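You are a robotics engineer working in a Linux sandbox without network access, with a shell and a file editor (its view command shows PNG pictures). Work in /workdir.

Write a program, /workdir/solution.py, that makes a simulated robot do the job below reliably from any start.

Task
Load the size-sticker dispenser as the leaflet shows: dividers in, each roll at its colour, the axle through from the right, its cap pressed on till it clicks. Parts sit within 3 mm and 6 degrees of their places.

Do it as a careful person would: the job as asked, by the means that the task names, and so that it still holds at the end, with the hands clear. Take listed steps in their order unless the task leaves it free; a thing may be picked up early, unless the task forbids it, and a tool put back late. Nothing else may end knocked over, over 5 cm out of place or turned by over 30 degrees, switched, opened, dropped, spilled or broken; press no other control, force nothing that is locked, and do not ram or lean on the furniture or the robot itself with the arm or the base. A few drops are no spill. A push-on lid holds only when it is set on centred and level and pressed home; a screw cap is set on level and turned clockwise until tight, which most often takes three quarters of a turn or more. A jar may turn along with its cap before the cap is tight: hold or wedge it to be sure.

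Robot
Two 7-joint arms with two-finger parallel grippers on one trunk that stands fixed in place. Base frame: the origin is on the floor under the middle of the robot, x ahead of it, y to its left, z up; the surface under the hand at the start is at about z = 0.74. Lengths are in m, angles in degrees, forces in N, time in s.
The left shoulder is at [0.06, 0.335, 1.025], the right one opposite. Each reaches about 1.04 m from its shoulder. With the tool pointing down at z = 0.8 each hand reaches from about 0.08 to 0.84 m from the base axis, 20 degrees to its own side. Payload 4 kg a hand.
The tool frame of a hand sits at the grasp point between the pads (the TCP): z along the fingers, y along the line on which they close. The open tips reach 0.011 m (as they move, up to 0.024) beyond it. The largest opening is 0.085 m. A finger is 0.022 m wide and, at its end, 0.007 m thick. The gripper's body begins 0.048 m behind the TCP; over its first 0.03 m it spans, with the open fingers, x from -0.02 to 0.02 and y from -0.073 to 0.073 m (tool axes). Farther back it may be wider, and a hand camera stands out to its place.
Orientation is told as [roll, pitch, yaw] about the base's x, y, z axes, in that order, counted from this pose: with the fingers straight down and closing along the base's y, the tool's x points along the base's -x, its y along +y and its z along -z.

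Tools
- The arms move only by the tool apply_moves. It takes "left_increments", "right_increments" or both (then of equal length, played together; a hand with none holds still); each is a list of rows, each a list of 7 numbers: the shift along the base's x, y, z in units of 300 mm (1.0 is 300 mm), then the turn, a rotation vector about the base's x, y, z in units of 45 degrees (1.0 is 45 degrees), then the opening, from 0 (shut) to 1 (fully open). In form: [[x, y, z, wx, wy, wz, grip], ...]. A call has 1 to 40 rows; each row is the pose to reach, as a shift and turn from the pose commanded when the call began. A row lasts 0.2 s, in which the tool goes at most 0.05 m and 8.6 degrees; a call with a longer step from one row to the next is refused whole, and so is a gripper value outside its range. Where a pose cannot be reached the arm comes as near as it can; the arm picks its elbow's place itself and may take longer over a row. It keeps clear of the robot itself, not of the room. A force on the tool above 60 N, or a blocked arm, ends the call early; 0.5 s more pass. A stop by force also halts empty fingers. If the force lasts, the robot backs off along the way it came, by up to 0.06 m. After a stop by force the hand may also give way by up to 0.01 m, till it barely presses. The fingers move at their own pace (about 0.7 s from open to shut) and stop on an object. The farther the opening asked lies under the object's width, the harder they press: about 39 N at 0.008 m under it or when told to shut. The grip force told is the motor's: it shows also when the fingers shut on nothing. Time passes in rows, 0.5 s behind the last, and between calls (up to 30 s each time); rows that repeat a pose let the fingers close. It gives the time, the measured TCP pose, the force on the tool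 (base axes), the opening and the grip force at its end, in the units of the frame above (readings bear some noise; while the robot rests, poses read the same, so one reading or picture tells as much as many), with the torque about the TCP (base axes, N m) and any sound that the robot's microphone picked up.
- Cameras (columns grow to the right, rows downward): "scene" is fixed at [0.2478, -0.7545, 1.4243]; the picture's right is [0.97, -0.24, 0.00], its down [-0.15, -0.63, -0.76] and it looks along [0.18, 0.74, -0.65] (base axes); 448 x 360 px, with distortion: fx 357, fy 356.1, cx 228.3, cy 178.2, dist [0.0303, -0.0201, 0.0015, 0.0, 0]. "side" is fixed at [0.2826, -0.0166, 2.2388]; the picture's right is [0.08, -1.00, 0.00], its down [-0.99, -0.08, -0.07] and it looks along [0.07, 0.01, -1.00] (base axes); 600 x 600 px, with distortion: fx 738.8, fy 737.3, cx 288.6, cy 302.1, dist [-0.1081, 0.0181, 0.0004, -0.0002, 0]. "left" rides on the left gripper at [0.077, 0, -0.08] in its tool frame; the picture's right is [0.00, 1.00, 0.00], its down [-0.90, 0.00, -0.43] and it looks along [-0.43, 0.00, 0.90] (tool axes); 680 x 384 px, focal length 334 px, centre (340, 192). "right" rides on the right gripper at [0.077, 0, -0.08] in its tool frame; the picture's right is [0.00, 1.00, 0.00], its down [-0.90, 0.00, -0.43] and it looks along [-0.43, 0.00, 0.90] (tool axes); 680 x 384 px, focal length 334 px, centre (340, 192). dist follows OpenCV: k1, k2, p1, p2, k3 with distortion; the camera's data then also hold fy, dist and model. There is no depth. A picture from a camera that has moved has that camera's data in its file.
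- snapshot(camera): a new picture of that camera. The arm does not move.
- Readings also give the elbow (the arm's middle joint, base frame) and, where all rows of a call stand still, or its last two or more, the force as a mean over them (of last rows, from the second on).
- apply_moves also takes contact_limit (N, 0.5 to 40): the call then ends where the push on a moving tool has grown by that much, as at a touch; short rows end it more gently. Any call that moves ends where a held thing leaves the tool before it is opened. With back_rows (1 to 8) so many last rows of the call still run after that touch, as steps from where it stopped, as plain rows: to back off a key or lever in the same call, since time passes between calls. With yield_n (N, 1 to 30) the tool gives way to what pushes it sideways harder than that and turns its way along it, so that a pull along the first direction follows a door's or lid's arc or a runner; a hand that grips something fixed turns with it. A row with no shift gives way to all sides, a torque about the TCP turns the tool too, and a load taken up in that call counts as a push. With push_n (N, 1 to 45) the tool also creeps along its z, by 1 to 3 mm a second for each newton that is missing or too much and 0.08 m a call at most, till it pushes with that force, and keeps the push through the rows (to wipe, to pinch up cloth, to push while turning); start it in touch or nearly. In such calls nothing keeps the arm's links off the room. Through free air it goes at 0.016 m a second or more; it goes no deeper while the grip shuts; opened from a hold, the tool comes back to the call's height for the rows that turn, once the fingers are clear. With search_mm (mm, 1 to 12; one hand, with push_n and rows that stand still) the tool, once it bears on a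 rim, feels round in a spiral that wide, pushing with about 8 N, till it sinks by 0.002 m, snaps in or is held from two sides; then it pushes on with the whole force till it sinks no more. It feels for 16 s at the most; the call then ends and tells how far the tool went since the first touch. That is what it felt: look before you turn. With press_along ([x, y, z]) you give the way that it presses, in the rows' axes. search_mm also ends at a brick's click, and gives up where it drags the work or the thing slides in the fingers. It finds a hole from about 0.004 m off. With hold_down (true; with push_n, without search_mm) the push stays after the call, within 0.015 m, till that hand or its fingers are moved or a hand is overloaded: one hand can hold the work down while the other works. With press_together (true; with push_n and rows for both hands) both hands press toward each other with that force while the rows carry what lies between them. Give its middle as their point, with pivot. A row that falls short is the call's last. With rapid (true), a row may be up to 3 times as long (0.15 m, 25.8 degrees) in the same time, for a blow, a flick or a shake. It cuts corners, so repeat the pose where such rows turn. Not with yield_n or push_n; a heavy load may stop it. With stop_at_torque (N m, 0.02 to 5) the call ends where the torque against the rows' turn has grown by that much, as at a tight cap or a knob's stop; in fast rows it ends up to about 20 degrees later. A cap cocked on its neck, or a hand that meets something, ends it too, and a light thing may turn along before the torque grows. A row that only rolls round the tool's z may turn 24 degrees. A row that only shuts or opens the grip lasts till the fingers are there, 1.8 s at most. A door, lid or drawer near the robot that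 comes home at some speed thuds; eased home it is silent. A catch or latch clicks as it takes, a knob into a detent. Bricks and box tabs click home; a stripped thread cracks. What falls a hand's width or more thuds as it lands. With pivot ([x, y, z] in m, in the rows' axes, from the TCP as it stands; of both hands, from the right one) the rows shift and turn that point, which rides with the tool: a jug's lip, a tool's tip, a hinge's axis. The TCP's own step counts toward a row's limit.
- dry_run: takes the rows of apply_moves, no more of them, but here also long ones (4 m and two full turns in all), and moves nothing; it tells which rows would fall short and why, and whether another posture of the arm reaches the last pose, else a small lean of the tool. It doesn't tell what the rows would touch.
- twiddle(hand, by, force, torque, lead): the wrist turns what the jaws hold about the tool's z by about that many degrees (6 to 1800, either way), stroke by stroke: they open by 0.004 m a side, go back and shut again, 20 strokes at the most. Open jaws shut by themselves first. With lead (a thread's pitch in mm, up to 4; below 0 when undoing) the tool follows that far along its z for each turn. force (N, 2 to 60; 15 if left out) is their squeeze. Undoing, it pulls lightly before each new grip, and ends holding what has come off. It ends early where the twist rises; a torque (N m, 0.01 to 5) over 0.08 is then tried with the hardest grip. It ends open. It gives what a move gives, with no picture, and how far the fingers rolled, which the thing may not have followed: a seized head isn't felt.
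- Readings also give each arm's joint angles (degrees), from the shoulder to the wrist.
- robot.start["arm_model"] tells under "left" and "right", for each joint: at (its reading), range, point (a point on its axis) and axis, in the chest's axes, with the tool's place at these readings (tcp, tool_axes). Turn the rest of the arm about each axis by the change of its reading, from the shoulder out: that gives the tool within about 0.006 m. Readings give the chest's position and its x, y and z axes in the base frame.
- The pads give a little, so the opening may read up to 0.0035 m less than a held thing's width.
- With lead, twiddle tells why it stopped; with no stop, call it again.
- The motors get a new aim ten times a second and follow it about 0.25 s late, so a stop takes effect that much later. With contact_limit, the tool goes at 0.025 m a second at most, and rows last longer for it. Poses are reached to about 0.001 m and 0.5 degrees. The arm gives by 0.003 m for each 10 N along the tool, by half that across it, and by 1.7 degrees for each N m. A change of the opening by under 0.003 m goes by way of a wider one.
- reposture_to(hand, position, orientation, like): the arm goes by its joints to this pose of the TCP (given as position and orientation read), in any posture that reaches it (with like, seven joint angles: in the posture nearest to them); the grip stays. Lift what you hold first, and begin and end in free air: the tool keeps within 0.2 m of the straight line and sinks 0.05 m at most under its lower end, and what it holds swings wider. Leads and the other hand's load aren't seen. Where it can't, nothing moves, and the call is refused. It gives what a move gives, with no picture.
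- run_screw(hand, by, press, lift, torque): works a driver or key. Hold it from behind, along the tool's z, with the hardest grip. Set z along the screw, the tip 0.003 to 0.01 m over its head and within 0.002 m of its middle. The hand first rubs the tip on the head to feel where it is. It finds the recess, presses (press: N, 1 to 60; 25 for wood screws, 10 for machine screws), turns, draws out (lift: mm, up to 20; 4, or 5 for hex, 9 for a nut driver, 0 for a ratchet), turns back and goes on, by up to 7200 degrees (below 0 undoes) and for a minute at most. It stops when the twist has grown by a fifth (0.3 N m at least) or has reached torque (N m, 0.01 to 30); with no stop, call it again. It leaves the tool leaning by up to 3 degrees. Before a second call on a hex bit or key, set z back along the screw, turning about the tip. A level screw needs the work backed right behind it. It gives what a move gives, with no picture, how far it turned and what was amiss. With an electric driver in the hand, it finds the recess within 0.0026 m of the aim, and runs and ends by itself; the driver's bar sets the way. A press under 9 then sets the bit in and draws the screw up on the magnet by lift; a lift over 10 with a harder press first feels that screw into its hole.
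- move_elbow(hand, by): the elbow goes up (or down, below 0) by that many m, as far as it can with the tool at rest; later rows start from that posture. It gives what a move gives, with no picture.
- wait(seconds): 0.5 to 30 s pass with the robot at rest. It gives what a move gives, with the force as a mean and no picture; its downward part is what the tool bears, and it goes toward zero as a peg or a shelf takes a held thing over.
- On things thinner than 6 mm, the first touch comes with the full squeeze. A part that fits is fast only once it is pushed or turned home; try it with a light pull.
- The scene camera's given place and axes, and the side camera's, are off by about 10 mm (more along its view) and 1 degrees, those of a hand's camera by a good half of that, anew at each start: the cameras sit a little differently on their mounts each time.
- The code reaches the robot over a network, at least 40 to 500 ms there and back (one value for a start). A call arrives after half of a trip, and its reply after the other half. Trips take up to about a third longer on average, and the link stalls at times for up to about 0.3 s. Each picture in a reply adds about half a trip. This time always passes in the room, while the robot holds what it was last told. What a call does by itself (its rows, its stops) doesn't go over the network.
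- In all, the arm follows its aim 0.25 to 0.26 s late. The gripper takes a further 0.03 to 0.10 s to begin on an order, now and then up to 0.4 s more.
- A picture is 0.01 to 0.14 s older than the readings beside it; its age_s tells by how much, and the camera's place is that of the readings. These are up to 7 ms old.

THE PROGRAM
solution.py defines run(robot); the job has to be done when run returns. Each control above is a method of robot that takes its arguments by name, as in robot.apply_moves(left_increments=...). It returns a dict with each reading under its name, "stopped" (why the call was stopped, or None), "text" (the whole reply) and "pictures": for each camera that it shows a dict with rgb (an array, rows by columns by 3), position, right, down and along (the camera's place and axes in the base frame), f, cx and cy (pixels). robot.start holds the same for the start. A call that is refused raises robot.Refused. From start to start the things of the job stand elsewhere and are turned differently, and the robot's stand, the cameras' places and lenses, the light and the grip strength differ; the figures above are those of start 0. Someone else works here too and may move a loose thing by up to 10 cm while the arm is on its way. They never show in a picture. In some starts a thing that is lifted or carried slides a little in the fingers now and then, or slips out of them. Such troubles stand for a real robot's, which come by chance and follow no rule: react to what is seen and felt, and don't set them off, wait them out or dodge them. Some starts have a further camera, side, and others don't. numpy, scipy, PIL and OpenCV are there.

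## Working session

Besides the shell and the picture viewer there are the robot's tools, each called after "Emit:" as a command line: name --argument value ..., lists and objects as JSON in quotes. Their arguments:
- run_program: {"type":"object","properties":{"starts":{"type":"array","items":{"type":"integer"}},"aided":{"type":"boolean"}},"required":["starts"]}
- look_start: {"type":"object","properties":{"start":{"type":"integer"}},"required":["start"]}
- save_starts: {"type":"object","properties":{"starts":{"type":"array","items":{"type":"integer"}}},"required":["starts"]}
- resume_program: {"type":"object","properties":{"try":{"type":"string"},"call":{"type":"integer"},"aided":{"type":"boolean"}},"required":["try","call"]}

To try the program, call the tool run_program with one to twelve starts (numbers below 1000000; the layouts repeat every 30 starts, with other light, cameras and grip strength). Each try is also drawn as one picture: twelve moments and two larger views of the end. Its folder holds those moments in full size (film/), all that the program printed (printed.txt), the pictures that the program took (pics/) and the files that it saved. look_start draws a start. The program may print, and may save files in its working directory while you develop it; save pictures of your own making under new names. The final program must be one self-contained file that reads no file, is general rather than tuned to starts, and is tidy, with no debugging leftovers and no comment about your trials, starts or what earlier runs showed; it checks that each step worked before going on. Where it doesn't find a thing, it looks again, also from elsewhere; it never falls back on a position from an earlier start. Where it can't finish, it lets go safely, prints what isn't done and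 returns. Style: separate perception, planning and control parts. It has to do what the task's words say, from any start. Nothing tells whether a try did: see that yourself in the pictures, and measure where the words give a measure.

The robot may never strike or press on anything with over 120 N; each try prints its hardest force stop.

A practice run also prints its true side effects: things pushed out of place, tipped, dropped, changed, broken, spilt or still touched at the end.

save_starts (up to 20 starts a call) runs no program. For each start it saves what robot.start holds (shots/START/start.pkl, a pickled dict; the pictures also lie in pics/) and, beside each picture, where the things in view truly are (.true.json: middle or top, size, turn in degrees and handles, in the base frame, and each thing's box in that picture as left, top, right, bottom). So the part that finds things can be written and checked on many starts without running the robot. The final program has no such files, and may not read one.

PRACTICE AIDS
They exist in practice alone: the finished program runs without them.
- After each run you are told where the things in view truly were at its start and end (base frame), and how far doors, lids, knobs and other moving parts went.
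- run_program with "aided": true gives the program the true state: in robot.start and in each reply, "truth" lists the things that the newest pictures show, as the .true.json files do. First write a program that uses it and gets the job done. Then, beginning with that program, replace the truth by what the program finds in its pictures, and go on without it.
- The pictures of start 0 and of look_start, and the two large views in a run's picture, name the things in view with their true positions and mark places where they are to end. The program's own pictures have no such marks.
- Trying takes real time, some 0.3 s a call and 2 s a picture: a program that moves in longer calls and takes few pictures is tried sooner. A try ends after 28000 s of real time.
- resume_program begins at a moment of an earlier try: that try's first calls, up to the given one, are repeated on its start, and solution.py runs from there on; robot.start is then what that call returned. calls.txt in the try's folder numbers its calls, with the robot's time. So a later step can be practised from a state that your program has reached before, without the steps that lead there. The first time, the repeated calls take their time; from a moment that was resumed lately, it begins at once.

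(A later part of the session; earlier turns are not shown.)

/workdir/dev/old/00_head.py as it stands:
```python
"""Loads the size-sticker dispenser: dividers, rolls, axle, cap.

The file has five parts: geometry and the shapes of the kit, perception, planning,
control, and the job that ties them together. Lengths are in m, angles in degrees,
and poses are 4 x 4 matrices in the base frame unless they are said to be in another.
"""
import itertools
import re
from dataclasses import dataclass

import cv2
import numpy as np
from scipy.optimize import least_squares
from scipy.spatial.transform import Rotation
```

View /workdir/tmp/a.png

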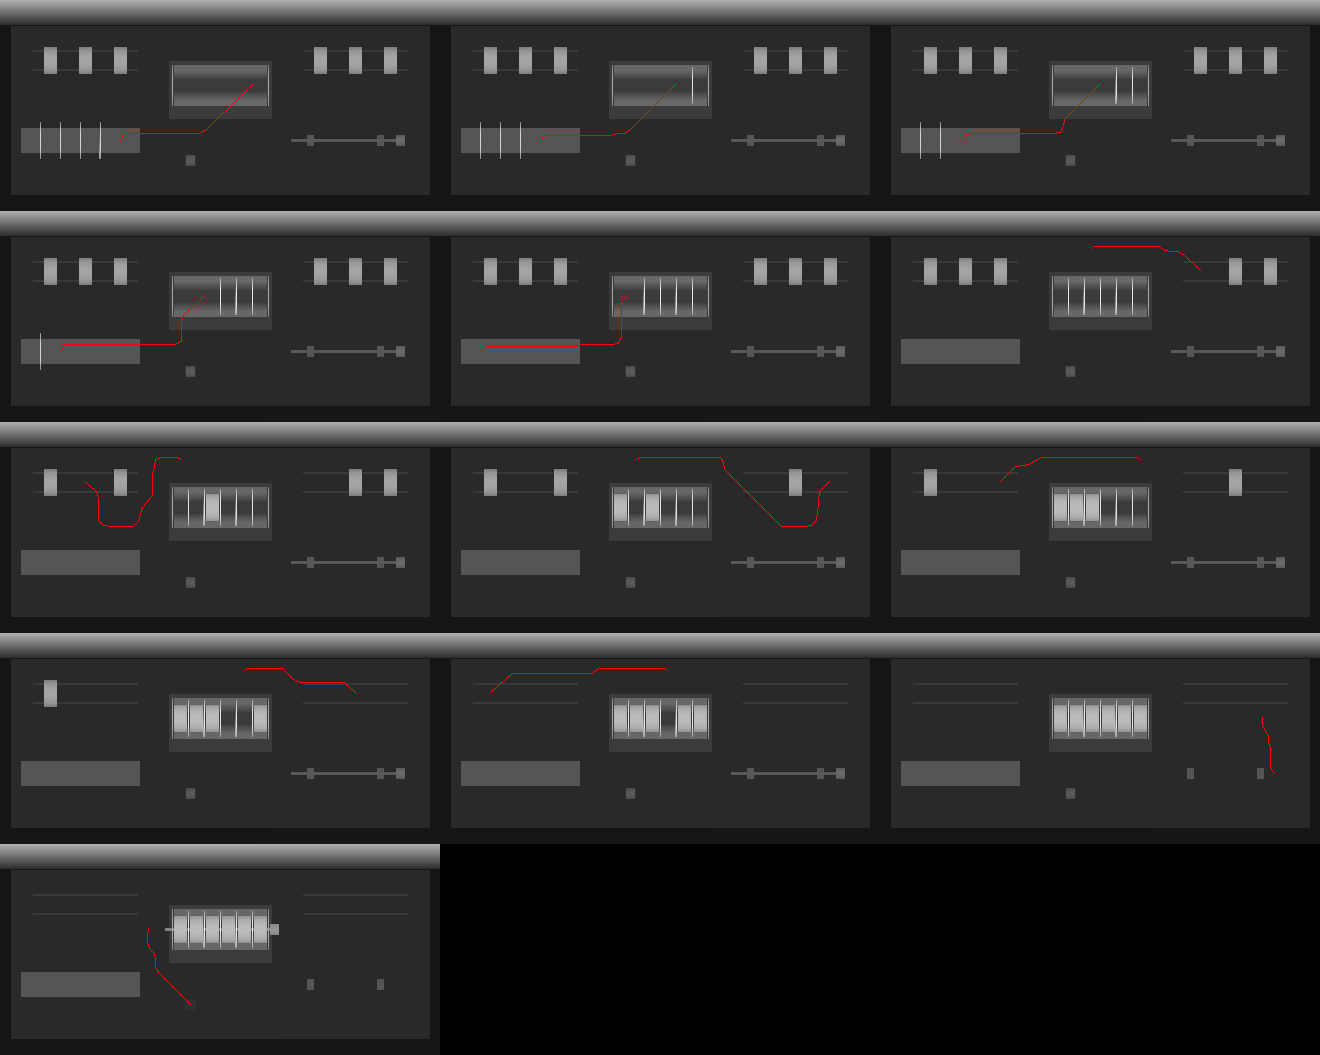

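```bash
cd /workdir/dev && cat mk.sh && wc -l p/*.py && cat p/00_head.py p/10_geometry.py
```

```text
#!/bin/bash
cd /workdir/dev; cat p/*.py "$@" > ../solution.py; python3 -c "import ast;ast.parse(open('/workdir/solution.py').read())"; wc -l ../solution.py
   20 p/00_head.py
  289 p/10_geometry.py
  517 p/20_perception.py
  294 p/30_planning.py
  294 p/40_control.py
  319 p/50_job.py
 1733 total
"""Loads the size-sticker dispenser: dividers, rolls, axle, cap.

The file goes from geometry and the shapes of the kit through perception, planning and
control to the job that ties them together. Lengths are in m and angles in degrees.
Poses are 4 x 4 matrices, in the base frame unless they are said to be in another.
"""
import collections
import contextlib
import functools
import itertools
import re
from dataclasses import dataclass, replace

import cv2
import numpy as np
from scipy.ndimage import grey_dilation
from scipy.optimize import least_squares
from scipy.sparse import coo_matrix, csgraph
from scipy.spatial.transform import Rotation

# ----------------------------------------------------------------------------------------
# Geometry
# ----------------------------------------------------------------------------------------

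MM = 0.001
X, Y, Z = np.eye(3)
TOOL_DOWN = np.diag([-1.0, 1.0, -1.0])
norm, inverse = np.linalg.norm, np.linalg.inv


def unit(vectors):
    vectors = np.asarray(vectors, float)
    return vectors / np.maximum(norm(vectors, axis=-1, keepdims=True), 1e-12)


def turn(vector):
    """Rotation matrix of a rotation vector in degrees."""
    return Rotation.from_rotvec(np.radians(vector)).as_matrix()


def turn_vector(rotation):
    return np.degrees(Rotation.from_matrix(rotation).as_rotvec())


def angle(a, b):
    return np.degrees(np.arccos(np.clip(unit(a) @ unit(b), -1, 1)))


def shortest_turn(a, b):
    """Rotation vector that takes direction a to direction b."""
    return unit(np.cross(a, b)) * angle(a, b)


def frame(position=(0, 0, 0), rotation=np.eye(3)):
    pose = np.eye(4)
    pose[:3, :3], pose[:3, 3] = rotation, position
    return pose


def shifted(pose, shift):
    return frame(pose[:3, 3] + shift, pose[:3, :3])


def swung(pose, vector, pivot):
    """The pose turned by a rotation vector about a point."""
    rotation = turn(vector)
    return frame(pivot + rotation @ (pose[:3, 3] - pivot), rotation @ pose[:3, :3])


def place(pose, points):
    return np.asarray(points) @ pose[:3, :3].T + pose[:3, 3]


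def distance(a, b):
    return norm(a[:3, 3] - b[:3, 3])


def turn_between(a, b):
    return norm(turn_vector(a[:3, :3] @ b[:3, :3].T))


def attitude(yaw, lean=(0, 0, 0)):
    """Axes of a tool that points down, is turned by yaw and then leaned."""
    return turn(lean) @ turn(yaw * Z) @ TOOL_DOWN


def yaw_and_lean(tool):
    lean = shortest_turn(-Z, tool[:3, 2])
    closing = turn(-lean) @ tool[:3, 1]
    return np.degrees(np.arctan2(-closing[0], closing[1])), lean


def upright(axis):
    """Axes with y along the given axis and z as near to up as can be."""
    y = unit(axis)
    x = unit(np.cross(y, Z)) if abs(y[2]) < 0.9999 else X
    return np.column_stack([x, y, np.cross(x, y)])


class Prism:
    """A convex outline in x and z (counter-clockwise, mm), drawn out along y."""

    def __init__(self, outline, y_from, y_to):
        outline = np.array(outline, float) * MM
        self.rings = [np.insert(outline, 1, y * MM, axis=1) for y in sorted((y_from, y_to))]
        self.corners = np.vstack(self.rings)
        self.middle = self.corners.mean(axis=0)
        sides = np.roll(self.rings[0], -1, axis=0) - self.rings[0]
        self.directions = np.vstack([unit(sides), Y])
        self.normals = np.vstack([unit(np.cross(Y, sides)), -Y, Y])
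        self.offsets = (self.corners @ self.normals.T).max(axis=0)

    @classmethod
    def cylinder(cls, radius, y_from, y_to, sides):
        around = np.arange(sides) * 2 * np.pi / sides
        return cls(radius * np.c_[np.cos(around), np.sin(around)], y_from, y_to)

    @classmethod
    def box(cls, xs, ys, zs):
        return cls([(xs[0], zs[0]), (xs[1], zs[0]), (xs[1], zs[1]), (xs[0], zs[1])], *ys)

    def edges(self):
        """Each edge as its two ends and the normals of the two faces that meet there."""
        count = len(self.rings[0])
        for i in range(count):
            yield self.rings[0][i], self.rings[1][i], self.normals[i], self.normals[(i - 1) % count]
            for ring, end in zip(self.rings, (-Y, Y)):
                yield ring[i], ring[(i + 1) % count], self.normals[i], end

    def heights(self, points):
        """How far the points lie outside each face."""
        return points @ self.normals.T - self.offsets


class Shape:
    """A rigid body made of prisms, with points spread along all its edges."""

    def __init__(self, *prisms, spacing=6 * MM, creased=False):
        self.prisms, self.creased = prisms, creased
        self.corners = np.vstack([prism.corners for prism in prisms])
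        rows = []
        for prism in prisms:
            for start, end, first, second in prism.edges():
                count = int(np.ceil(norm(end - start) / spacing - 0.1))
                for share in (np.arange(count) + 0.5) / max(count, 1):
                    rows.append((start + share * (end - start), (end - start) / count,
                                 first, second, prism.middle))
        self.points, self.spans, self.first_face, self.second_face, self.middles = (
            np.array(column) for column in zip(*rows))

    def faces_seen(self, eyes):
        """For each eye (in the shape's frame) and edge point, how many of its faces show."""
        return sum((eyes @ faces.T > (faces * self.points).sum(axis=1)).astype(np.int8)
                   for faces in (self.first_face, self.second_face))


@dataclass(frozen=True, eq=False)
class Thing:
    shape: Shape
    pose: np.ndarray
    colour: str = None

    def at(self, pose):
        return Thing(self.shape, pose, self.colour)

    @property
    def centre(self):
        return place(self.pose, self.shape.corners.mean(axis=0))

    def corners(self):
        return [place(self.pose, prism.corners) for prism in self.shape.prisms]

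    def bounds(self):
        """The lowest and the highest coordinates of each prism."""
        return np.array([(corners.min(axis=0), corners.max(axis=0)) for corners in self.corners])

    @property
    def bottom(self):
        return self.bounds[:, 0, 2].min()


def carried(things, pose):
    """Things that are given in the frame of the pose."""
    return [thing.at(pose @ thing.pose) for thing in things]


def gap(some, others, enough=30 * MM):
    """The least gap between two groups of things, up to enough; below 0 where they overlap."""
    least = enough
    for a, b in itertools.product(some, others):
        apart = np.maximum(a.bounds[:, None, 0] - b.bounds[:, 1], b.bounds[:, 0] - a.bounds[:, None, 1])
        for i, j in np.argwhere(apart.max(axis=2) < least):
            first, second = a.shape.prisms[i], b.shape.prisms[j]
            to_a, to_b = a.pose[:3, :3].T, b.pose[:3, :3].T
            across = np.cross((first.directions @ to_a)[:, None], second.directions @ to_b)
            axes = np.vstack([first.normals @ to_a, second.normals @ to_b,
                              unit(across[norm(across, axis=2) > 0.01])])
            p, q = a.corners[i] @ axes.T, b.corners[j] @ axes.T
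            least = min(least, max((p.min(axis=0) - q.max(axis=0)).max(),
                                   (q.min(axis=0) - p.max(axis=0)).max()))
    return least


def relief(things, spots, margin):
    """The height of the things over each spot (x, y), with a margin all round them."""
    heights = np.full(spots.shape[:-1], -10.0)
    for thing in things:
        for prism, (low, high) in zip(thing.shape.prisms, thing.bounds):
            near = ((spots > low[:2] - margin) & (spots < high[:2] + margin)).all(axis=-1)
            normals = prism.normals @ thing.pose[:3, :3].T + 1e-9
            offsets = prism.offsets + normals @ thing.pose[:3, 3] + margin
            limits = (offsets - spots[near] @ normals[:, :2].T) / normals[:, 2]
            top, bottom = limits[:, normals[:, 2] > 0].min(axis=1), limits[:, normals[:, 2] < 0].max(axis=1)
            heights[near] = np.maximum(heights[near], np.where(top > bottom, top, -10))
    return heights


def hidden(points, eye, things, margin=0.7 * MM):
    """Which points lie in or behind one of the things, seen from eye."""
    result = np.zeros(len(points), bool)
    for thing in things:
        to_local = inverse(thing.pose)
        for prism in thing.shape.prisms:
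            start = prism.heights(place(to_local, eye)) - margin
            fall = start - prism.heights(place(to_local, points)) + margin + 1e-12
            enters = np.where(fall > 0, start / fall, 0).max(axis=1)
            result |= enters < np.where(fall < 0, start / fall, 1).min(axis=1)
    return result


# ----------------------------------------------------------------------------------------
# The kit and the robot
#
# Each part's frame has y along the axle's line and z up when the part is in its place.
# The dispenser's frame lies in the middle of that line, with the labels towards -x.
# ----------------------------------------------------------------------------------------

DIVIDER = Shape(Prism([(-38, -30), (38, -30), (38, 14), (16, 48), (-16, 48), (-38, 14)], -2, 2),
                creased=True)
ROLL = Shape(Prism.cylinder(28, -12.5, 12.5, sides=32))
CAP = Shape(Prism.cylinder(10.8, -9.5, 9.5, sides=32), spacing=3 * MM)  # its bore opens to -y
AXLE = Shape(Prism.cylinder(10.8, -19.6, -0.4, sides=24), Prism.cylinder(4, -2, 210, sides=16))

END_PLATE = [(-42, -30), (42, -30), (42, 2), (16, 22), (-16, 22), (-42, 2)]
WALLS = Shape(
    Prism(END_PLATE, -98, -94),
    Prism(END_PLATE, 94, 98),
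    Prism([(12, -30), (42, -30), (42, -10), (30, -10), (12, -28)], -94, 94),
    Prism([(-42, -30), (-12, -30), (-12, -28), (-30, -10), (-42, -10)], -94, 94))
DISPENSER = Shape(Prism.box((-68, 50), (-104, 104), (-38, -30)), *WALLS.prisms)
AXLE_HEIGHT = 38 * MM                   # of the axle's line over the board
AXLE_LENGTH = 210 * MM                  # from the knob to the tip
CAP_SEAT = 108.5 * MM                   # from the dispenser's middle to the pressed cap's
HALF_SPAN = 98 * MM                     # from the dispenser's middle to an end plate's outside
PITCH = 32 * MM
SLOTS = np.arange(-2, 3) * PITCH
BAYS = np.arange(2.5, -3, -1) * PITCH   # from the left, as the leaflet fills them
LABELS = Shape(*(Prism.box((-65, -45), (y - 14, y + 14), (-30.21, -30.2)) for y in BAYS / MM),
               spacing=4 * MM)
LABEL_CENTRES = np.array([prism.middle for prism in LABELS.prisms])

# What holds each part at first, in a frame on the board below the part's.
HOLDERS = {
    DIVIDER: Shape(Prism.box((-25, 25), (-39, 39), (0, 20))),
    ROLL: Shape(*(Prism.box(xs, (-35, 35), (0, 7)) for xs in ((-22, -16), (16, 22)))),
    AXLE: Shape(*(Prism.box((-11, 11), ys, (0, 20)) for ys in ((22, 38), (162, 178)))),
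    CAP: Shape(Prism.box((-12, 12), (-11, 11), (0, 3)))}

BOARD_THICKNESS = 9 * MM
TABLE_HEIGHT = 0.74
SLAB = Shape(Prism.box((0, 2000), (-2000, 2000), (-100, 0)), spacing=1)
LEAFLET_STAND = Shape(Prism([(0, 0), (250, 0), (250, 300)], -600, 600), spacing=1)

FULL_OPENING = 85 * MM
UPPER_ARM, FOREARM, WRIST_LENGTH = 0.4208, 0.3143, 0.3095
SHOULDERS = {"left": np.array([0.06, 0.335, 1.025]), "right": np.array([0.06, -0.335, 1.025])}
OTHER_SIDE = {"left": "right", "right": "left"}


def finger_reach(opening):
    """How far the finger tips stand out beyond the TCP."""
    return np.sqrt(0.05715 ** 2 - (opening / 2 - 0.0055) ** 2) - 0.0330


@functools.cache
def fingers(opening):
    """The two fingers with their links, in the tool's frame."""
    half, tip = opening / 2 / MM, finger_reach(opening) / MM
    sections = [(11, half, half + 7, tip - 6, tip),
                (11, half, half + 12, tip - 42, tip - 6),
                (14, half, half + 31, tip - 55, tip - 42),
                (19, 0, 63 + half / 4, -90, tip - 60)]
    return Shape(*(Prism.box((-width, width), (side * inner, side * outer), (back, front))
                   for width, inner, outer, back, front in sections for side in (-1, 1)),
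                 spacing=3 * MM)


# The gripper's body, the hand's camera and the wrist, in the tool's frame.
HAND_BODY = Shape(*(Prism.box(*box) for box in [
    ((-20, 20), (-42, 42), (-100, -48)), ((-37, 37), (-37, 37), (-220, -100)),
    ((63, 97), (-16, 16), (-113, -83)), ((-55, -30), (-25, 25), (-119, -84)),
    ((35, 80), (-50, 50), (-167, -137)), ((-45, 45), (-45, 45), (-350, -220))]), spacing=10 * MM)


def hand_parts(opening):
    return [Thing(fingers(round(opening, 3)), np.eye(4)), Thing(HAND_BODY, np.eye(4))]
```

```bash
cd /workdir/dev && cat p/20_perception.py
```

```text
# ----------------------------------------------------------------------------------------
# Perception
# ----------------------------------------------------------------------------------------

BOARD_RGB = np.array([0.35, 0.50, 0.46], np.float32)
HUES = {"red": 2, "orange": 29, "yellow": 50, "green": 137, "blue": 217, "purple": 269}
SHADING = {"white": 0.0, "grey": 0.85}      # share of a change in brightness that is no edge


def ramp(values, zero, one):
    return np.clip((values - zero) / (one - zero), 0, 1)


def sample(image, pixels):
    """The image's values at the pixels, and 0 outside it."""
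    flat = pixels.reshape(-1, 2).astype(np.float32)
    rows = np.pad(flat, ((0, -len(flat) % 256 + 256), (0, 0))).reshape(-1, 256, 2)
    values = cv2.remap(image, rows, None, cv2.INTER_LINEAR).reshape(-1, *image.shape[2:])
    return values[:len(flat)].reshape(*pixels.shape[:-1], *image.shape[2:])


def likeness(rgb, colour):
    """From 0 to 1, how well each pixel fits a colour of the kit."""
    hue, saturation, value = cv2.split(cv2.cvtColor(rgb, cv2.COLOR_RGB2HSV))
    if colour == "board":
        return ramp(abs(hue - 166), 20, 13) * ramp(abs(saturation - 0.33), 0.16, 0.11)
    if colour == "white":
        bluish = (rgb[..., 2] - rgb[..., 0]) / np.maximum(value, 0.01)
        neutral = np.maximum(ramp(bluish, 0.11, 0.06), ramp(value, 0.7, 0.8))
        return ramp(saturation, 0.27, 0.2) * ramp(value, 0.3, 0.42) * neutral
    if colour == "grey":
        return ramp(saturation, 0.25, 0.17)
    if colour == "vivid":
        return ramp(saturation, 0.2, 0.35) * ramp(abs(hue - 166), 10, 20) * ramp(value, 0.3, 0.4)
    off = abs((hue - HUES[colour] + 180) % 360 - 180)
    least = 0.4 if colour == "orange" else 0.22             # the wood is a pale orange
    return ramp(off, 12, 8) * ramp(saturation, least, least + 0.1) * ramp(value, 0.1, 0.2)


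class Camera:
    """How a camera sits on its hand: as it is told, and the error that calibration finds."""

    def __init__(self, picture, tool):
        axes = np.column_stack([picture[name] for name in ("right", "down", "along")])
        self.told = inverse(tool) @ frame(picture["position"], Rotation.from_matrix(axes).as_matrix())
        self.set_error(np.zeros(6))

    def set_error(self, error):
        self.error, self.mount = error, self.told @ frame(error[:3], turn(error[3:]))


class View:
    """A picture of a hand's camera, white-balanced on the board."""

    def __init__(self, picture, camera, tool, opening):
        self.camera, self.tool, self.likenesses = camera, tool, {}
        self.focal = picture["f"]
        self.principal = np.array([picture["cx"], picture["cy"]]) - 0.5
        rgb = cv2.GaussianBlur(picture["rgb"].astype(np.float32) / 255, (0, 0), 0.6)
        hue, saturation, value = cv2.split(cv2.cvtColor(rgb, cv2.COLOR_RGB2HSV))
        greenish = (abs(hue - 160) < 35) & (saturation > 0.15) & (value > 0.15)
        self.rgb = rgb * (BOARD_RGB / np.median(rgb[greenish], axis=0) if greenish.any() else 1)
        self.unblocked = 1 - self.silhouette([Thing(fingers(round(opening, 3)), tool)], grow=4)

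    @property
    def pose(self):
        return self.tool @ self.camera.mount

    @property
    def eye(self):
        return self.pose[:3, 3]

    def project(self, points):
        local = place(inverse(self.pose), points)
        return self.principal + self.focal * local[..., :2] / np.maximum(local[..., 2:], 5 * MM)

    def on_level(self, pixels, height):
        """Where the pixels' rays meet that height."""
        rays = np.c_[(pixels - self.principal) / self.focal, np.ones(len(pixels))] @ self.pose[:3, :3].T
        return self.eye + rays * ((height - self.eye[2]) / np.minimum(rays[:, 2], -0.05))[:, None]

    def shows(self, points):
        return sample(self.unblocked, self.project(points)) > 0.99

    def silhouette(self, things, grow=0):
        mask = np.zeros(self.rgb.shape[:2], np.uint8)
        for thing in things:
            for prism in thing.shape.prisms:
                pixels = self.project(place(thing.pose, prism.corners))
                cv2.fillConvexPoly(mask, cv2.convexHull(np.round(pixels).astype(np.int32)), 1)
        return cv2.dilate(mask, np.ones((2 * grow + 1,) * 2, np.uint8)).astype(np.float32)

    def likeness(self, colour):
        if colour not in self.likenesses:
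            self.likenesses[colour] = likeness(self.rgb, colour)
        return self.likenesses[colour]

    def outline(self, thing, others):
        """Indices of the thing's edge points that show in this picture."""
        shape = thing.shape
        faces = shape.faces_seen(place(inverse(thing.pose), self.eye))
        index = np.flatnonzero(faces >= 1 if shape.creased else faces == 1)
        index = index[self.shows(place(thing.pose, shape.points[index]))]
        points = place(thing.pose, shape.points[index])
        return index[~(hidden(points, self.eye, others) | hidden(points, self.eye, [thing], -0.3 * MM))]

    def edges(self, thing, index, reach):
        """The picture's strongest edge within reach (px) of each of those edge points.

        Gives the pixels, the normals, which point into the thing, and whether one was found.
        """
        shape = thing.shape
        pixels, ahead, middles = (self.project(place(thing.pose, points[index])) for points in
                                  (shape.points, shape.points + shape.spans, shape.middles))
        along = unit(ahead - pixels)
        normals = along[:, ::-1] * (1, -1)
        normals *= np.where(((middles - pixels) * normals).sum(axis=1) < 0, -1, 1)[:, None]
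        steps = np.arange(-reach - 1, reach + 1.01, 0.5)
        line = pixels[:, None] + steps[:, None] * normals[:, None]
        profile = sum(sample(self.rgb, line + side * along[:, None]) for side in (-1, 0, 1)) / 3
        profile -= SHADING.get(thing.colour, 0.4) * profile.mean(axis=2, keepdims=True)
        slope, steps = norm(profile[:, 2:] - profile[:, :-2], axis=2), steps[1:-1]
        inside, outside = (sample(self.likeness(thing.colour), line[:, 1:-1] + side * normals[:, None])
                           for side in (1.5, -1.5))
        odds = (0.1 + inside * (1 - 0.7 * outside)) * np.exp(-0.5 * (steps / reach) ** 2)
        best = np.argmax(np.sqrt(slope) * odds, axis=1)
        for _ in range(2):
            best = np.clip(best, 1, len(steps) - 2)
            best += np.argmax([slope[np.arange(len(best)), best + side] for side in (-1, 0, 1)], axis=0) - 1
        best = np.clip(best, 1, len(steps) - 2)
        before, peak, after = (slope[np.arange(len(best)), best + side] for side in (-1, 0, 1))
        found = (peak > 0.015) & (peak > 0.97 * np.maximum(before, after))
        found &= norm(ahead - pixels, axis=1) > 1
        nudge = np.clip((before - after) / np.minimum(before - 2 * peak + after, -1e-6) / 2, -1, 1)
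        return pixels + (steps[best] + nudge / 2)[:, None] * normals, normals, found


FREE = np.array([3 * MM] * 3 + [5.0] * 3)           # how far a fit may shift and turn a thing
LEVEL, SLIDING, LENGTHWISE, CROSSWISE, SINKING = FREE * np.maximum(1e-4, [
    (1, 1, 1, 0, 0, 1), (1, 1, 0, 0, 0, 1), (0, 1, 0, 0, 0, 0), (1, 0, 1, 1, 1, 1), (0, 0, 1, 0, 0, 0)])
SURE, DOUBTFUL = 0.6, 0.4                           # support to take a fit at once, or at all
MOUNT_PLAY = np.array([5 * MM] * 3 + [0.6] * 3)


def adjust(thing, matches, freedom, cameras=()):
    """Moves the thing, and the given cameras, till its points meet their pixels.

    Each match is a view, points in the thing's frame, their pixels and the picture
    directions along which a miss counts.
    """
    def moved(steps):
        for camera, values in zip(cameras, steps[6:].reshape(-1, 6)):
            camera.set_error(values * MOUNT_PLAY)
        change = steps[:6] * freedom
        return shifted(swung(thing.pose, change[3:], thing.centre), change[:3])

    def misses(steps):
        pose = moved(steps)
        return np.concatenate([((view.project(place(pose, points)) - pixels) * ways).sum(axis=1)
                               for view, points, pixels, ways in matches] + [0.3 * steps])

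    start = np.concatenate([np.zeros(6)] + [camera.error / MOUNT_PLAY for camera in cameras])
    fit = least_squares(misses, start, loss="soft_l1", f_scale=0.3, max_nfev=25, xtol=1e-4)
    return thing.at(moved(fit.x))


def refine(thing, views, others, freedom=FREE, cameras=(), reaches=(4, 3, 2, 1.5)):
    """Fits a thing that is roughly placed to the edges in the views."""
    for reach in reaches:
        matches = []
        for view in views:
            index = view.outline(thing, others)
            pixels, normals, found = view.edges(thing, index, reach)
            matches.append((view, thing.shape.points[index[found]], pixels[found], normals[found]))
        thing = adjust(thing, matches, freedom, cameras)
    return thing


def support(thing, views, others):
    """The share of the thing's visible outline that the views bear out, from 0 to 1."""
    met, expected = 0, 10
    for view in views:
        index = view.outline(thing, others)
        tolerance = max(1.2, 0.7 * MM * view.focal / norm(thing.centre - view.eye))
        pixels, normals, found = view.edges(thing, index, tolerance + 0.8)
        found &= norm(pixels - view.project(place(thing.pose, thing.shape.points[index])), axis=1) < tolerance
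        met += (found * sample(view.likeness(thing.colour), pixels + 2 * normals)).sum()
        expected += len(index)
    return float(met / expected)


def label_spots(view, height):
    """Patches of a label's size and colour, each as its colour, pixel and place."""
    spots = []
    for colour in HUES:
        mask = (view.likeness(colour) * view.unblocked > 0.5).astype(np.uint8)
        for contour in cv2.findContours(mask, cv2.RETR_EXTERNAL, cv2.CHAIN_APPROX_NONE)[0]:
            rim = view.on_level(contour[:, 0].astype(float), height)[:, :2] / MM
            middle, sides, _ = cv2.minAreaRect(rim.astype(np.float32))
            if 14 < min(sides) < 24 and 22 < max(sides) < 32:
                spot = np.append(np.array(middle) * MM, height)
                spots.append((colour, view.project(spot), spot))
    return spots


def find_labels(view, height, colours=None):
    """The dispenser's rough pose from its row of labels, and the spot seen for each bay.

    Without the colours' order all six labels must show; with it, three will do.
    """
    spots, best = label_spots(view, height), None
    for first, last in itertools.permutations(spots, 2):
        bays = [colours.index(spot[0]) for spot in (first, last)] if colours else [0, 5]
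        gap = first[2] - last[2]
        if bays[0] >= bays[1] or gap[1] < 0 or abs(norm(gap) / PITCH / np.diff(bays) - 1) > 0.1:
            continue
        axes = upright(gap)
        pose = frame((first[2] + last[2]) / 2 - axes @ LABEL_CENTRES[bays].mean(axis=0), axes)
        seen = {bay: spot for bay, centre in enumerate(place(pose, LABEL_CENTRES)) for spot in spots
                if norm(spot[2] - centre) < 5 * MM and (not colours or spot[0] == colours[bay])}
        if len({spot[0] for spot in seen.values()}) >= (3 if colours else 6):
            best = max(best or (pose, seen), (pose, seen), key=lambda found: len(found[1]))
    return best


def calibrate(pose, views, colours, cameras):
    """Finds the dispenser's pose together with how each camera really sits on its hand."""
    matches = []
    for view in views:
        found = find_labels(view, place(pose, LABEL_CENTRES)[0, 2], colours)
        for bay, spot in (found[1] if found else {}).items():
            matches.append((view, LABEL_CENTRES[[bay, bay]], spot[1], np.eye(2) / 3))
    labels = adjust(Thing(LABELS, pose, "vivid"), matches, LEVEL * (5, 5, 5, 1, 1, 1), cameras)
    return refine(labels, views, [Thing(WALLS, labels.pose)], LEVEL, cameras, reaches=(3, 2, 1.5, 1.5))


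class Search:
    """Looks for a part of known shape and colour in any pose, by its outline in several views."""

    def __init__(self, part, views, floor, known):
        self.part, self.views, self.floor = part, views, floor
        self.middle = part.shape.corners.mean(axis=0)
        self.random = np.random.default_rng(0)
        self.evidence = [self.weigh(view, known) for view in views]

    def weigh(self, view, known):
        """For each pixel from -1 (the part is not there) over 0 (can't tell) to 1."""
        colour = self.part.colour
        evidence = (2 * view.likeness(colour) - 1) * view.unblocked
        unexplained = evidence * (1 - view.silhouette(known, grow=1))
        if colour in HUES:
            alike = [thing for thing in known if thing.colour in (colour, "vivid")]
            return np.maximum(unexplained, evidence * (1 - view.silhouette(alike, grow=1)))
        # Pale parts can be told only against the board, not against the table.
        board = cv2.erode((view.likeness("board") > 0.8).astype(np.uint8), np.ones((5, 5), np.uint8))
        if board.any():
            cv2.fillConvexPoly(board, cv2.convexHull(cv2.findNonZero(board)), 1)
        return unexplained * board

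    def likely_centres(self, count):
        """Points drawn where many views show the part's colour."""
        points = [np.zeros((0, 3))]
        blurred = [cv2.GaussianBlur(evidence, (0, 0), 1.5) for evidence in self.evidence]
        for view, evidence in zip(self.views, blurred):
            pixels = np.argwhere(evidence > 0.3)[:, ::-1]
            if len(pixels):
                heights = self.floor + self.random.exponential(0.035, 4 * count) - 5 * MM
                points.append(view.on_level(self.random.choice(pixels, 4 * count), heights))
        points = np.vstack(points)
        if not len(points):
            return points
        votes = sum(sample(evidence, view.project(points)) for view, evidence in zip(self.views, blurred))
        odds = np.exp(votes.astype(float))
        return self.random.choice(points, count, p=odds / odds.sum())

    def scores(self, rotations, centres, blur):
        """How well each pose fills its outline with the colour and leaves it outside."""
        shape, total = self.part.shape, np.zeros(len(centres))
        origins = centres - rotations @ self.middle
        triples = np.stack([shape.points, shape.points + shape.spans, shape.middles], axis=1)
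        for view, evidence in zip(self.views, self.evidence):
            evidence = cv2.GaussianBlur(evidence, (0, 0), blur)
            shown = np.flatnonzero(view.shows(centres))
            eyes = np.einsum("nij,ni->nj", rotations[shown], view.eye - origins[shown])
            which, index = np.nonzero(shape.faces_seen(eyes) == 1)
            which = shown[which]
            placed = triples[index] @ rotations[which].transpose(0, 2, 1) + origins[which, None]
            pixels, ahead, middles = view.project(placed).transpose(1, 0, 2)
            lengths, inward = norm(ahead - pixels, axis=1), middles - pixels
            across = unit(ahead - pixels)[:, ::-1] * (1, -1)
            across *= (blur + 1) * np.sign((across * inward).sum(axis=1))[:, None]
            fit = (sample(evidence, pixels + across) - 0.6 * sample(evidence, pixels - across)
                   + 0.4 * sample(evidence, pixels + 0.4 * inward))
            total += (np.bincount(which, fit * lengths, len(centres))
                      / (np.bincount(which, lengths, len(centres)) + 1))
        return total

    def climb(self, rotations, centres, resting, effort):
        """The best poses after random steps from these, in which the worst drop out."""
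        def scored(rotations, centres, blur):
            corners = self.part.shape.corners - self.middle
            lowest = self.floor - (rotations[:, 2] @ corners.T).min(axis=1)
            least, most = (0, 10 * MM) if resting else (-BOARD_THICKNESS, 0.1)
            centres[:, 2] = np.clip(centres[:, 2], lowest + least, lowest + most)
            return self.scores(rotations, centres, blur)

        scores = scored(rotations, centres, 3)
        spread = np.array([10 * MM] * 3 + [0 if resting else 20] * 2 + [20])
        for count, step in zip(np.geomspace(5 * effort, 3, effort).astype(int), np.geomspace(1, 0.06, effort)):
            keep, tries = np.argsort(-scores)[:count], 25 * effort // count + 1
            sizes = step * self.random.uniform(0.2, 1.3, (count, tries, 1)) * (np.arange(tries) > 0)[:, None]
            moves = (self.random.normal(size=(count, tries, 6)) * sizes * spread).reshape(-1, 6)
            rotations = turn(moves[:, 3:]) @ np.repeat(rotations[keep], tries, axis=0)
            centres = np.repeat(centres[keep], tries, axis=0) + moves[:, :3]
            scores = scored(rotations, centres, 0.7 + 2.3 * step).reshape(count, tries)
            best = np.arange(count) * tries + scores.argmax(axis=1)
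            rotations, centres, scores = rotations[best], centres[best], scores.max(axis=1)
        return [self.part.at(frame(centre - rotation @ self.middle, rotation))
                for rotation, centre in zip(rotations, centres)]

    def resting(self, tipped):
        """Candidates on the board or a holder, standing as in the dispenser or tipped flat."""
        centres = self.likely_centres(1000)
        if not len(centres):
            return []
        rotations = turn(Z * self.random.uniform(0, 360, (len(centres), 1))) @ turn(90 * tipped * X)
        return self.climb(rotations, centres, resting=True, effort=12)

    def tumbled(self):
        """Candidates that lean on something or lie on top of it."""
        centres = self.likely_centres(4000)
        if not len(centres):
            return []
        rotations = Rotation.random(len(centres), random_state=self.random).as_matrix()
        return self.climb(rotations, centres, resting=False, effort=26)


def settle_ends(axle, views, others):
    """The axle at the best place along its own line and the best way round."""
    reverse = swung(axle.pose, 180 * axle.pose[:3, 2], place(axle.pose, (AXLE_LENGTH / 2 - 10 * MM) * Y))
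    tries = [axle.at(pose @ frame(y * MM * Y)) for pose in (axle.pose, reverse) for y in range(-48, 49, 3)]
    return refine(max(tries, key=lambda part: support(part, views, others)), views, others)


def bore_sign(cap, views):
    """Above 0 if the bore shows at the cap's -y end or a smooth face at the other; 0 if neither."""
    disc = np.array([(x, 0, z) for x in range(-6, 7) for z in range(-6, 7) if np.hypot(x, z) < 6.5]) * MM
    shading = np.c_[disc[:, ::2], np.ones(len(disc))]
    total = 0.0
    for view, end in itertools.product(views, (-1, 1)):
        face = place(cap.pose, disc + end * 10 * MM * Y)
        pixels, slant = view.project(face), angle(view.eye - face.mean(axis=0), end * cap.pose[:3, 1])
        if slant < 60 and sample(view.likeness("red") * view.unblocked, pixels).mean() > 0.6:
            red = np.log(sample(view.rgb, pixels)[:, 0] + 0.02)
            roughness = np.std(red - shading @ np.linalg.lstsq(shading, red, rcond=None)[0])
            total -= end * np.clip(np.log(roughness / 0.04), -1, 1)
    return total


def find_held(part, views, others):
    """A round part in the fingers as the views show it, or None; it may have slid down."""
    freedom = CROSSWISE if len(views) > 1 else SINKING
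    fits = [refine(part.at(shifted(part.pose, -slide * Z)), views, others, freedom)
            for slide in np.arange(0, 13, 3) * MM]
    values = [support(fit, views, others) for fit in fits]
    if max(values) < DOUBTFUL:
        return None
    pose = fits[np.argmax(values)].pose
    return part.at(frame(pose[:3, 3], turn(shortest_turn(part.pose[:3, 1], pose[:3, 1])) @ part.pose[:3, :3]))


class Bench:
    """What is known of the dispenser, the parts and the board."""

    GRID = np.moveaxis(np.mgrid[0.1:0.9:0.004, -0.9:0.7:0.004], 0, -1)

    def __init__(self, labels, colours):
        self.labels, self.colours = labels, colours
        self.floor = labels.pose[2, 3] - AXLE_HEIGHT
        self.kit = {f"{colour} roll": Thing(ROLL, None, colour) for colour in colours}
        self.kit |= {f"divider {i + 1}": Thing(DIVIDER, None, "white") for i in range(len(SLOTS))}
        self.kit |= {"axle": Thing(AXLE, None, "grey"), "cap": Thing(CAP, None, "red")}
        self.parts = {}                 # those of the kit whose pose is known
        self.holders = {}
        self.board = self.bare = None

    @property
    def dispenser(self):
        return Thing(DISPENSER, self.labels.pose)

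    def along_axle(self, y):
        return self.labels.pose @ frame(y * Y)

    def seats(self, part):
        """The poses in the dispenser at which the part may end."""
        if part.shape is ROLL:
            return [self.along_axle(BAYS[self.colours.index(part.colour)])]
        return [self.along_axle(y) for y in {DIVIDER: SLOTS, AXLE: [-HALF_SPAN], CAP: [CAP_SEAT]}[part.shape]]

    @staticmethod
    def sits_at(part, seat):
        local = inverse(seat) @ part.pose
        axis = abs(local[1, 1]) if part.shape in (DIVIDER, ROLL) else local[1, 1]
        level = min(axis, local[2, 2]) if part.shape is DIVIDER else axis
        return norm(local[:3, 3]) < 2.8 * MM and level > np.cos(np.radians(5.5))

    def is_seated(self, name):
        part = self.parts.get(name)
        return part is not None and any(self.sits_at(part, seat) for seat in self.seats(part))

    def free_seats(self, name):
        """The part's seats that no other part is in the way of, the farthest first."""
        part = self.parts[name]
        others = [other for key, other in self.parts.items() if key != name and not self.is_seated(key)]
        taken = [other for key, other in self.parts.items() if key != name and other.shape is part.shape]
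        seats = [seat for seat in self.seats(part) if gap([part.at(seat)], others, 0) > -2 * MM
                 and not any(self.sits_at(other, seat) for other in taken)]
        return sorted(seats, key=lambda seat: -distance(seat, part.pose))

    def things(self, but=None):
        """Everything known that stands on the board."""
        return [self.dispenser, *self.holders.values(),
                *(part for name, part in self.parts.items() if name != but)]

    def ground(self):
        """The table, the board and the leaflet's stand, which begins behind all parts."""
        table = Thing(SLAB, frame((self.floor - BOARD_THICKNESS) * Z))
        if self.board is None:
            return [table]
        stand = Thing(LEAFLET_STAND, self.board.pose @ frame(self.board.shape.corners.max(axis=0) * X))
        while gap([stand], self.parts.values(), MM) < 0:
            stand = stand.at(shifted(stand.pose, 4 * MM * X))
        return [table, self.board, stand]

    def map_board(self, views):
        """Finds the board's outline and how far each point on it is from anything not bare."""
        points = np.insert(self.GRID, 2, self.floor, axis=2)
        votes = sum(sample(view.likeness("board") * view.unblocked, view.project(points)) for view in views)
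        bare = cv2.morphologyEx((votes > 0.7).astype(np.uint8), cv2.MORPH_OPEN, np.ones((3, 3), np.uint8))
        self.bare = cv2.distanceTransform(bare, cv2.DIST_L2, 3) * 4 * MM
        contours = cv2.findContours(bare, cv2.RETR_EXTERNAL, cv2.CHAIN_APPROX_SIMPLE)[0]
        rim = self.GRID[tuple(max(contours, key=cv2.contourArea)[:, 0, ::-1].T)]
        middle, sides, yaw = cv2.minAreaRect((rim / MM).astype(np.float32))
        quarters = round(yaw / 90)
        depth, width = np.roll(sides, quarters) / 2 + 2
        shape = Shape(Prism.box((-depth, depth), (-width, width), (-BOARD_THICKNESS / MM, 0)), spacing=1)
        self.board = Thing(shape, frame([*np.array(middle) * MM, self.floor], turn((yaw - 90 * quarters) * Z)))

    def level_at(self, point):
        """The height of the board or, beside it, of the table."""
        beside = self.board.shape.prisms[0].heights(place(inverse(self.board.pose), [*point[:2], self.floor]))
        return self.floor - BOARD_THICKNESS * (beside.max() > 10 * MM)

    def room(self, points):
        """How far the bare board reaches round each of these points."""
        return sample(self.bare, (points[..., 1::-1] - self.GRID[0, 0, ::-1]) / (4 * MM))

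    def track_dispenser(self, views, slack, covers=()):
        """Follows the loose dispenser and what sits in it, if it has moved by more than slack.

        Tells whether it showed at all.
        """
        seated = {name: part for name, part in self.parts.items() if self.is_seated(name)}
        covers = [*covers, *(part for name, part in self.parts.items() if name not in seated)]
        rough = [found[0] for view in views if (found := find_labels(view, self.labels.centre[2], self.colours))]
        for pose in [self.labels.pose] + rough:
            others = covers + [Thing(WALLS, pose)] + carried(seated.values(), pose @ inverse(self.labels.pose))
            labels = refine(self.labels.at(pose), views, others, SLIDING)
            if support(labels, views, others) > SURE:
                if abs(labels.bounds - self.labels.bounds).max() > slack:
                    self.parts.update(zip(seated, carried(seated.values(), labels.pose @ inverse(self.labels.pose))))
                    self.labels = labels
                return True
        return False

    def locate(self, name, views):
        """Finds a part in the views, first where it was; one that does not show counts as lost."""
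        last, kind = self.parts.pop(name, None), self.kit[name]
        known, covers = list(self.parts.values()), self.things()
        alike = self.dispenser if kind.shape is AXLE else self.labels
        search = functools.cache(lambda: Search(kind, views, self.floor, known + [alike]))
        stages = [lambda: self.on_line(kind, views, covers),
                  lambda: [last] if last else [],
                  lambda: [kind.at(seat) for seat in self.seats(kind)],
                  lambda: search().resting(False) + ([] if kind.shape is AXLE else search().resting(True)),
                  lambda: search().tumbled()]
        best = DOUBTFUL
        for stage in stages:
            # Little shows of a part on the axle's line, but there it can only move one way.
            freedom, weight = (LENGTHWISE, 1.5) if stage is stages[0] else (FREE, 1)
            for candidate in stage():
                fit = refine(candidate, views, covers, freedom)
                if kind.shape is AXLE and freedom is FREE and support(fit, views, covers) > DOUBTFUL / 2:
                    fit = settle_ends(fit, views, covers)
                value = weight * support(fit, views, covers)
                if value > best and self.is_possible(fit, known):
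                    self.parts[name], best = fit, value
            if best > SURE:
                break
        return best

    def on_line(self, kind, views, covers):
        """The likeliest pose, if any, of the axle or cap on the axle's line."""
        travel = {AXLE: np.arange(0, -200, -3), CAP: np.arange(-3, 18, 2)}.get(kind.shape, ())
        tries = [kind.at(self.seats(kind)[0] @ frame(out * MM * Y)) for out in travel]
        return sorted(tries, key=lambda part: support(part, views, covers))[-1:]

    def note_holder(self, name):
        """Takes it that the part lies in its holder."""
        pose = self.parts[name].pose
        below = frame([*pose[:2, 3], self.floor], upright(pose[:3, 1] * (1, 1, 0)))
        self.holders[name] = Thing(HOLDERS[self.kit[name].shape], below)

    def is_possible(self, part, known):
        """No part lies within another, but for the axle."""
        solid = [other for other in known if AXLE not in (other.shape, part.shape)]
        return gap([part], solid, 0) > -3 * MM and part.bottom > self.floor - BOARD_THICKNESS - 4 * MM
```

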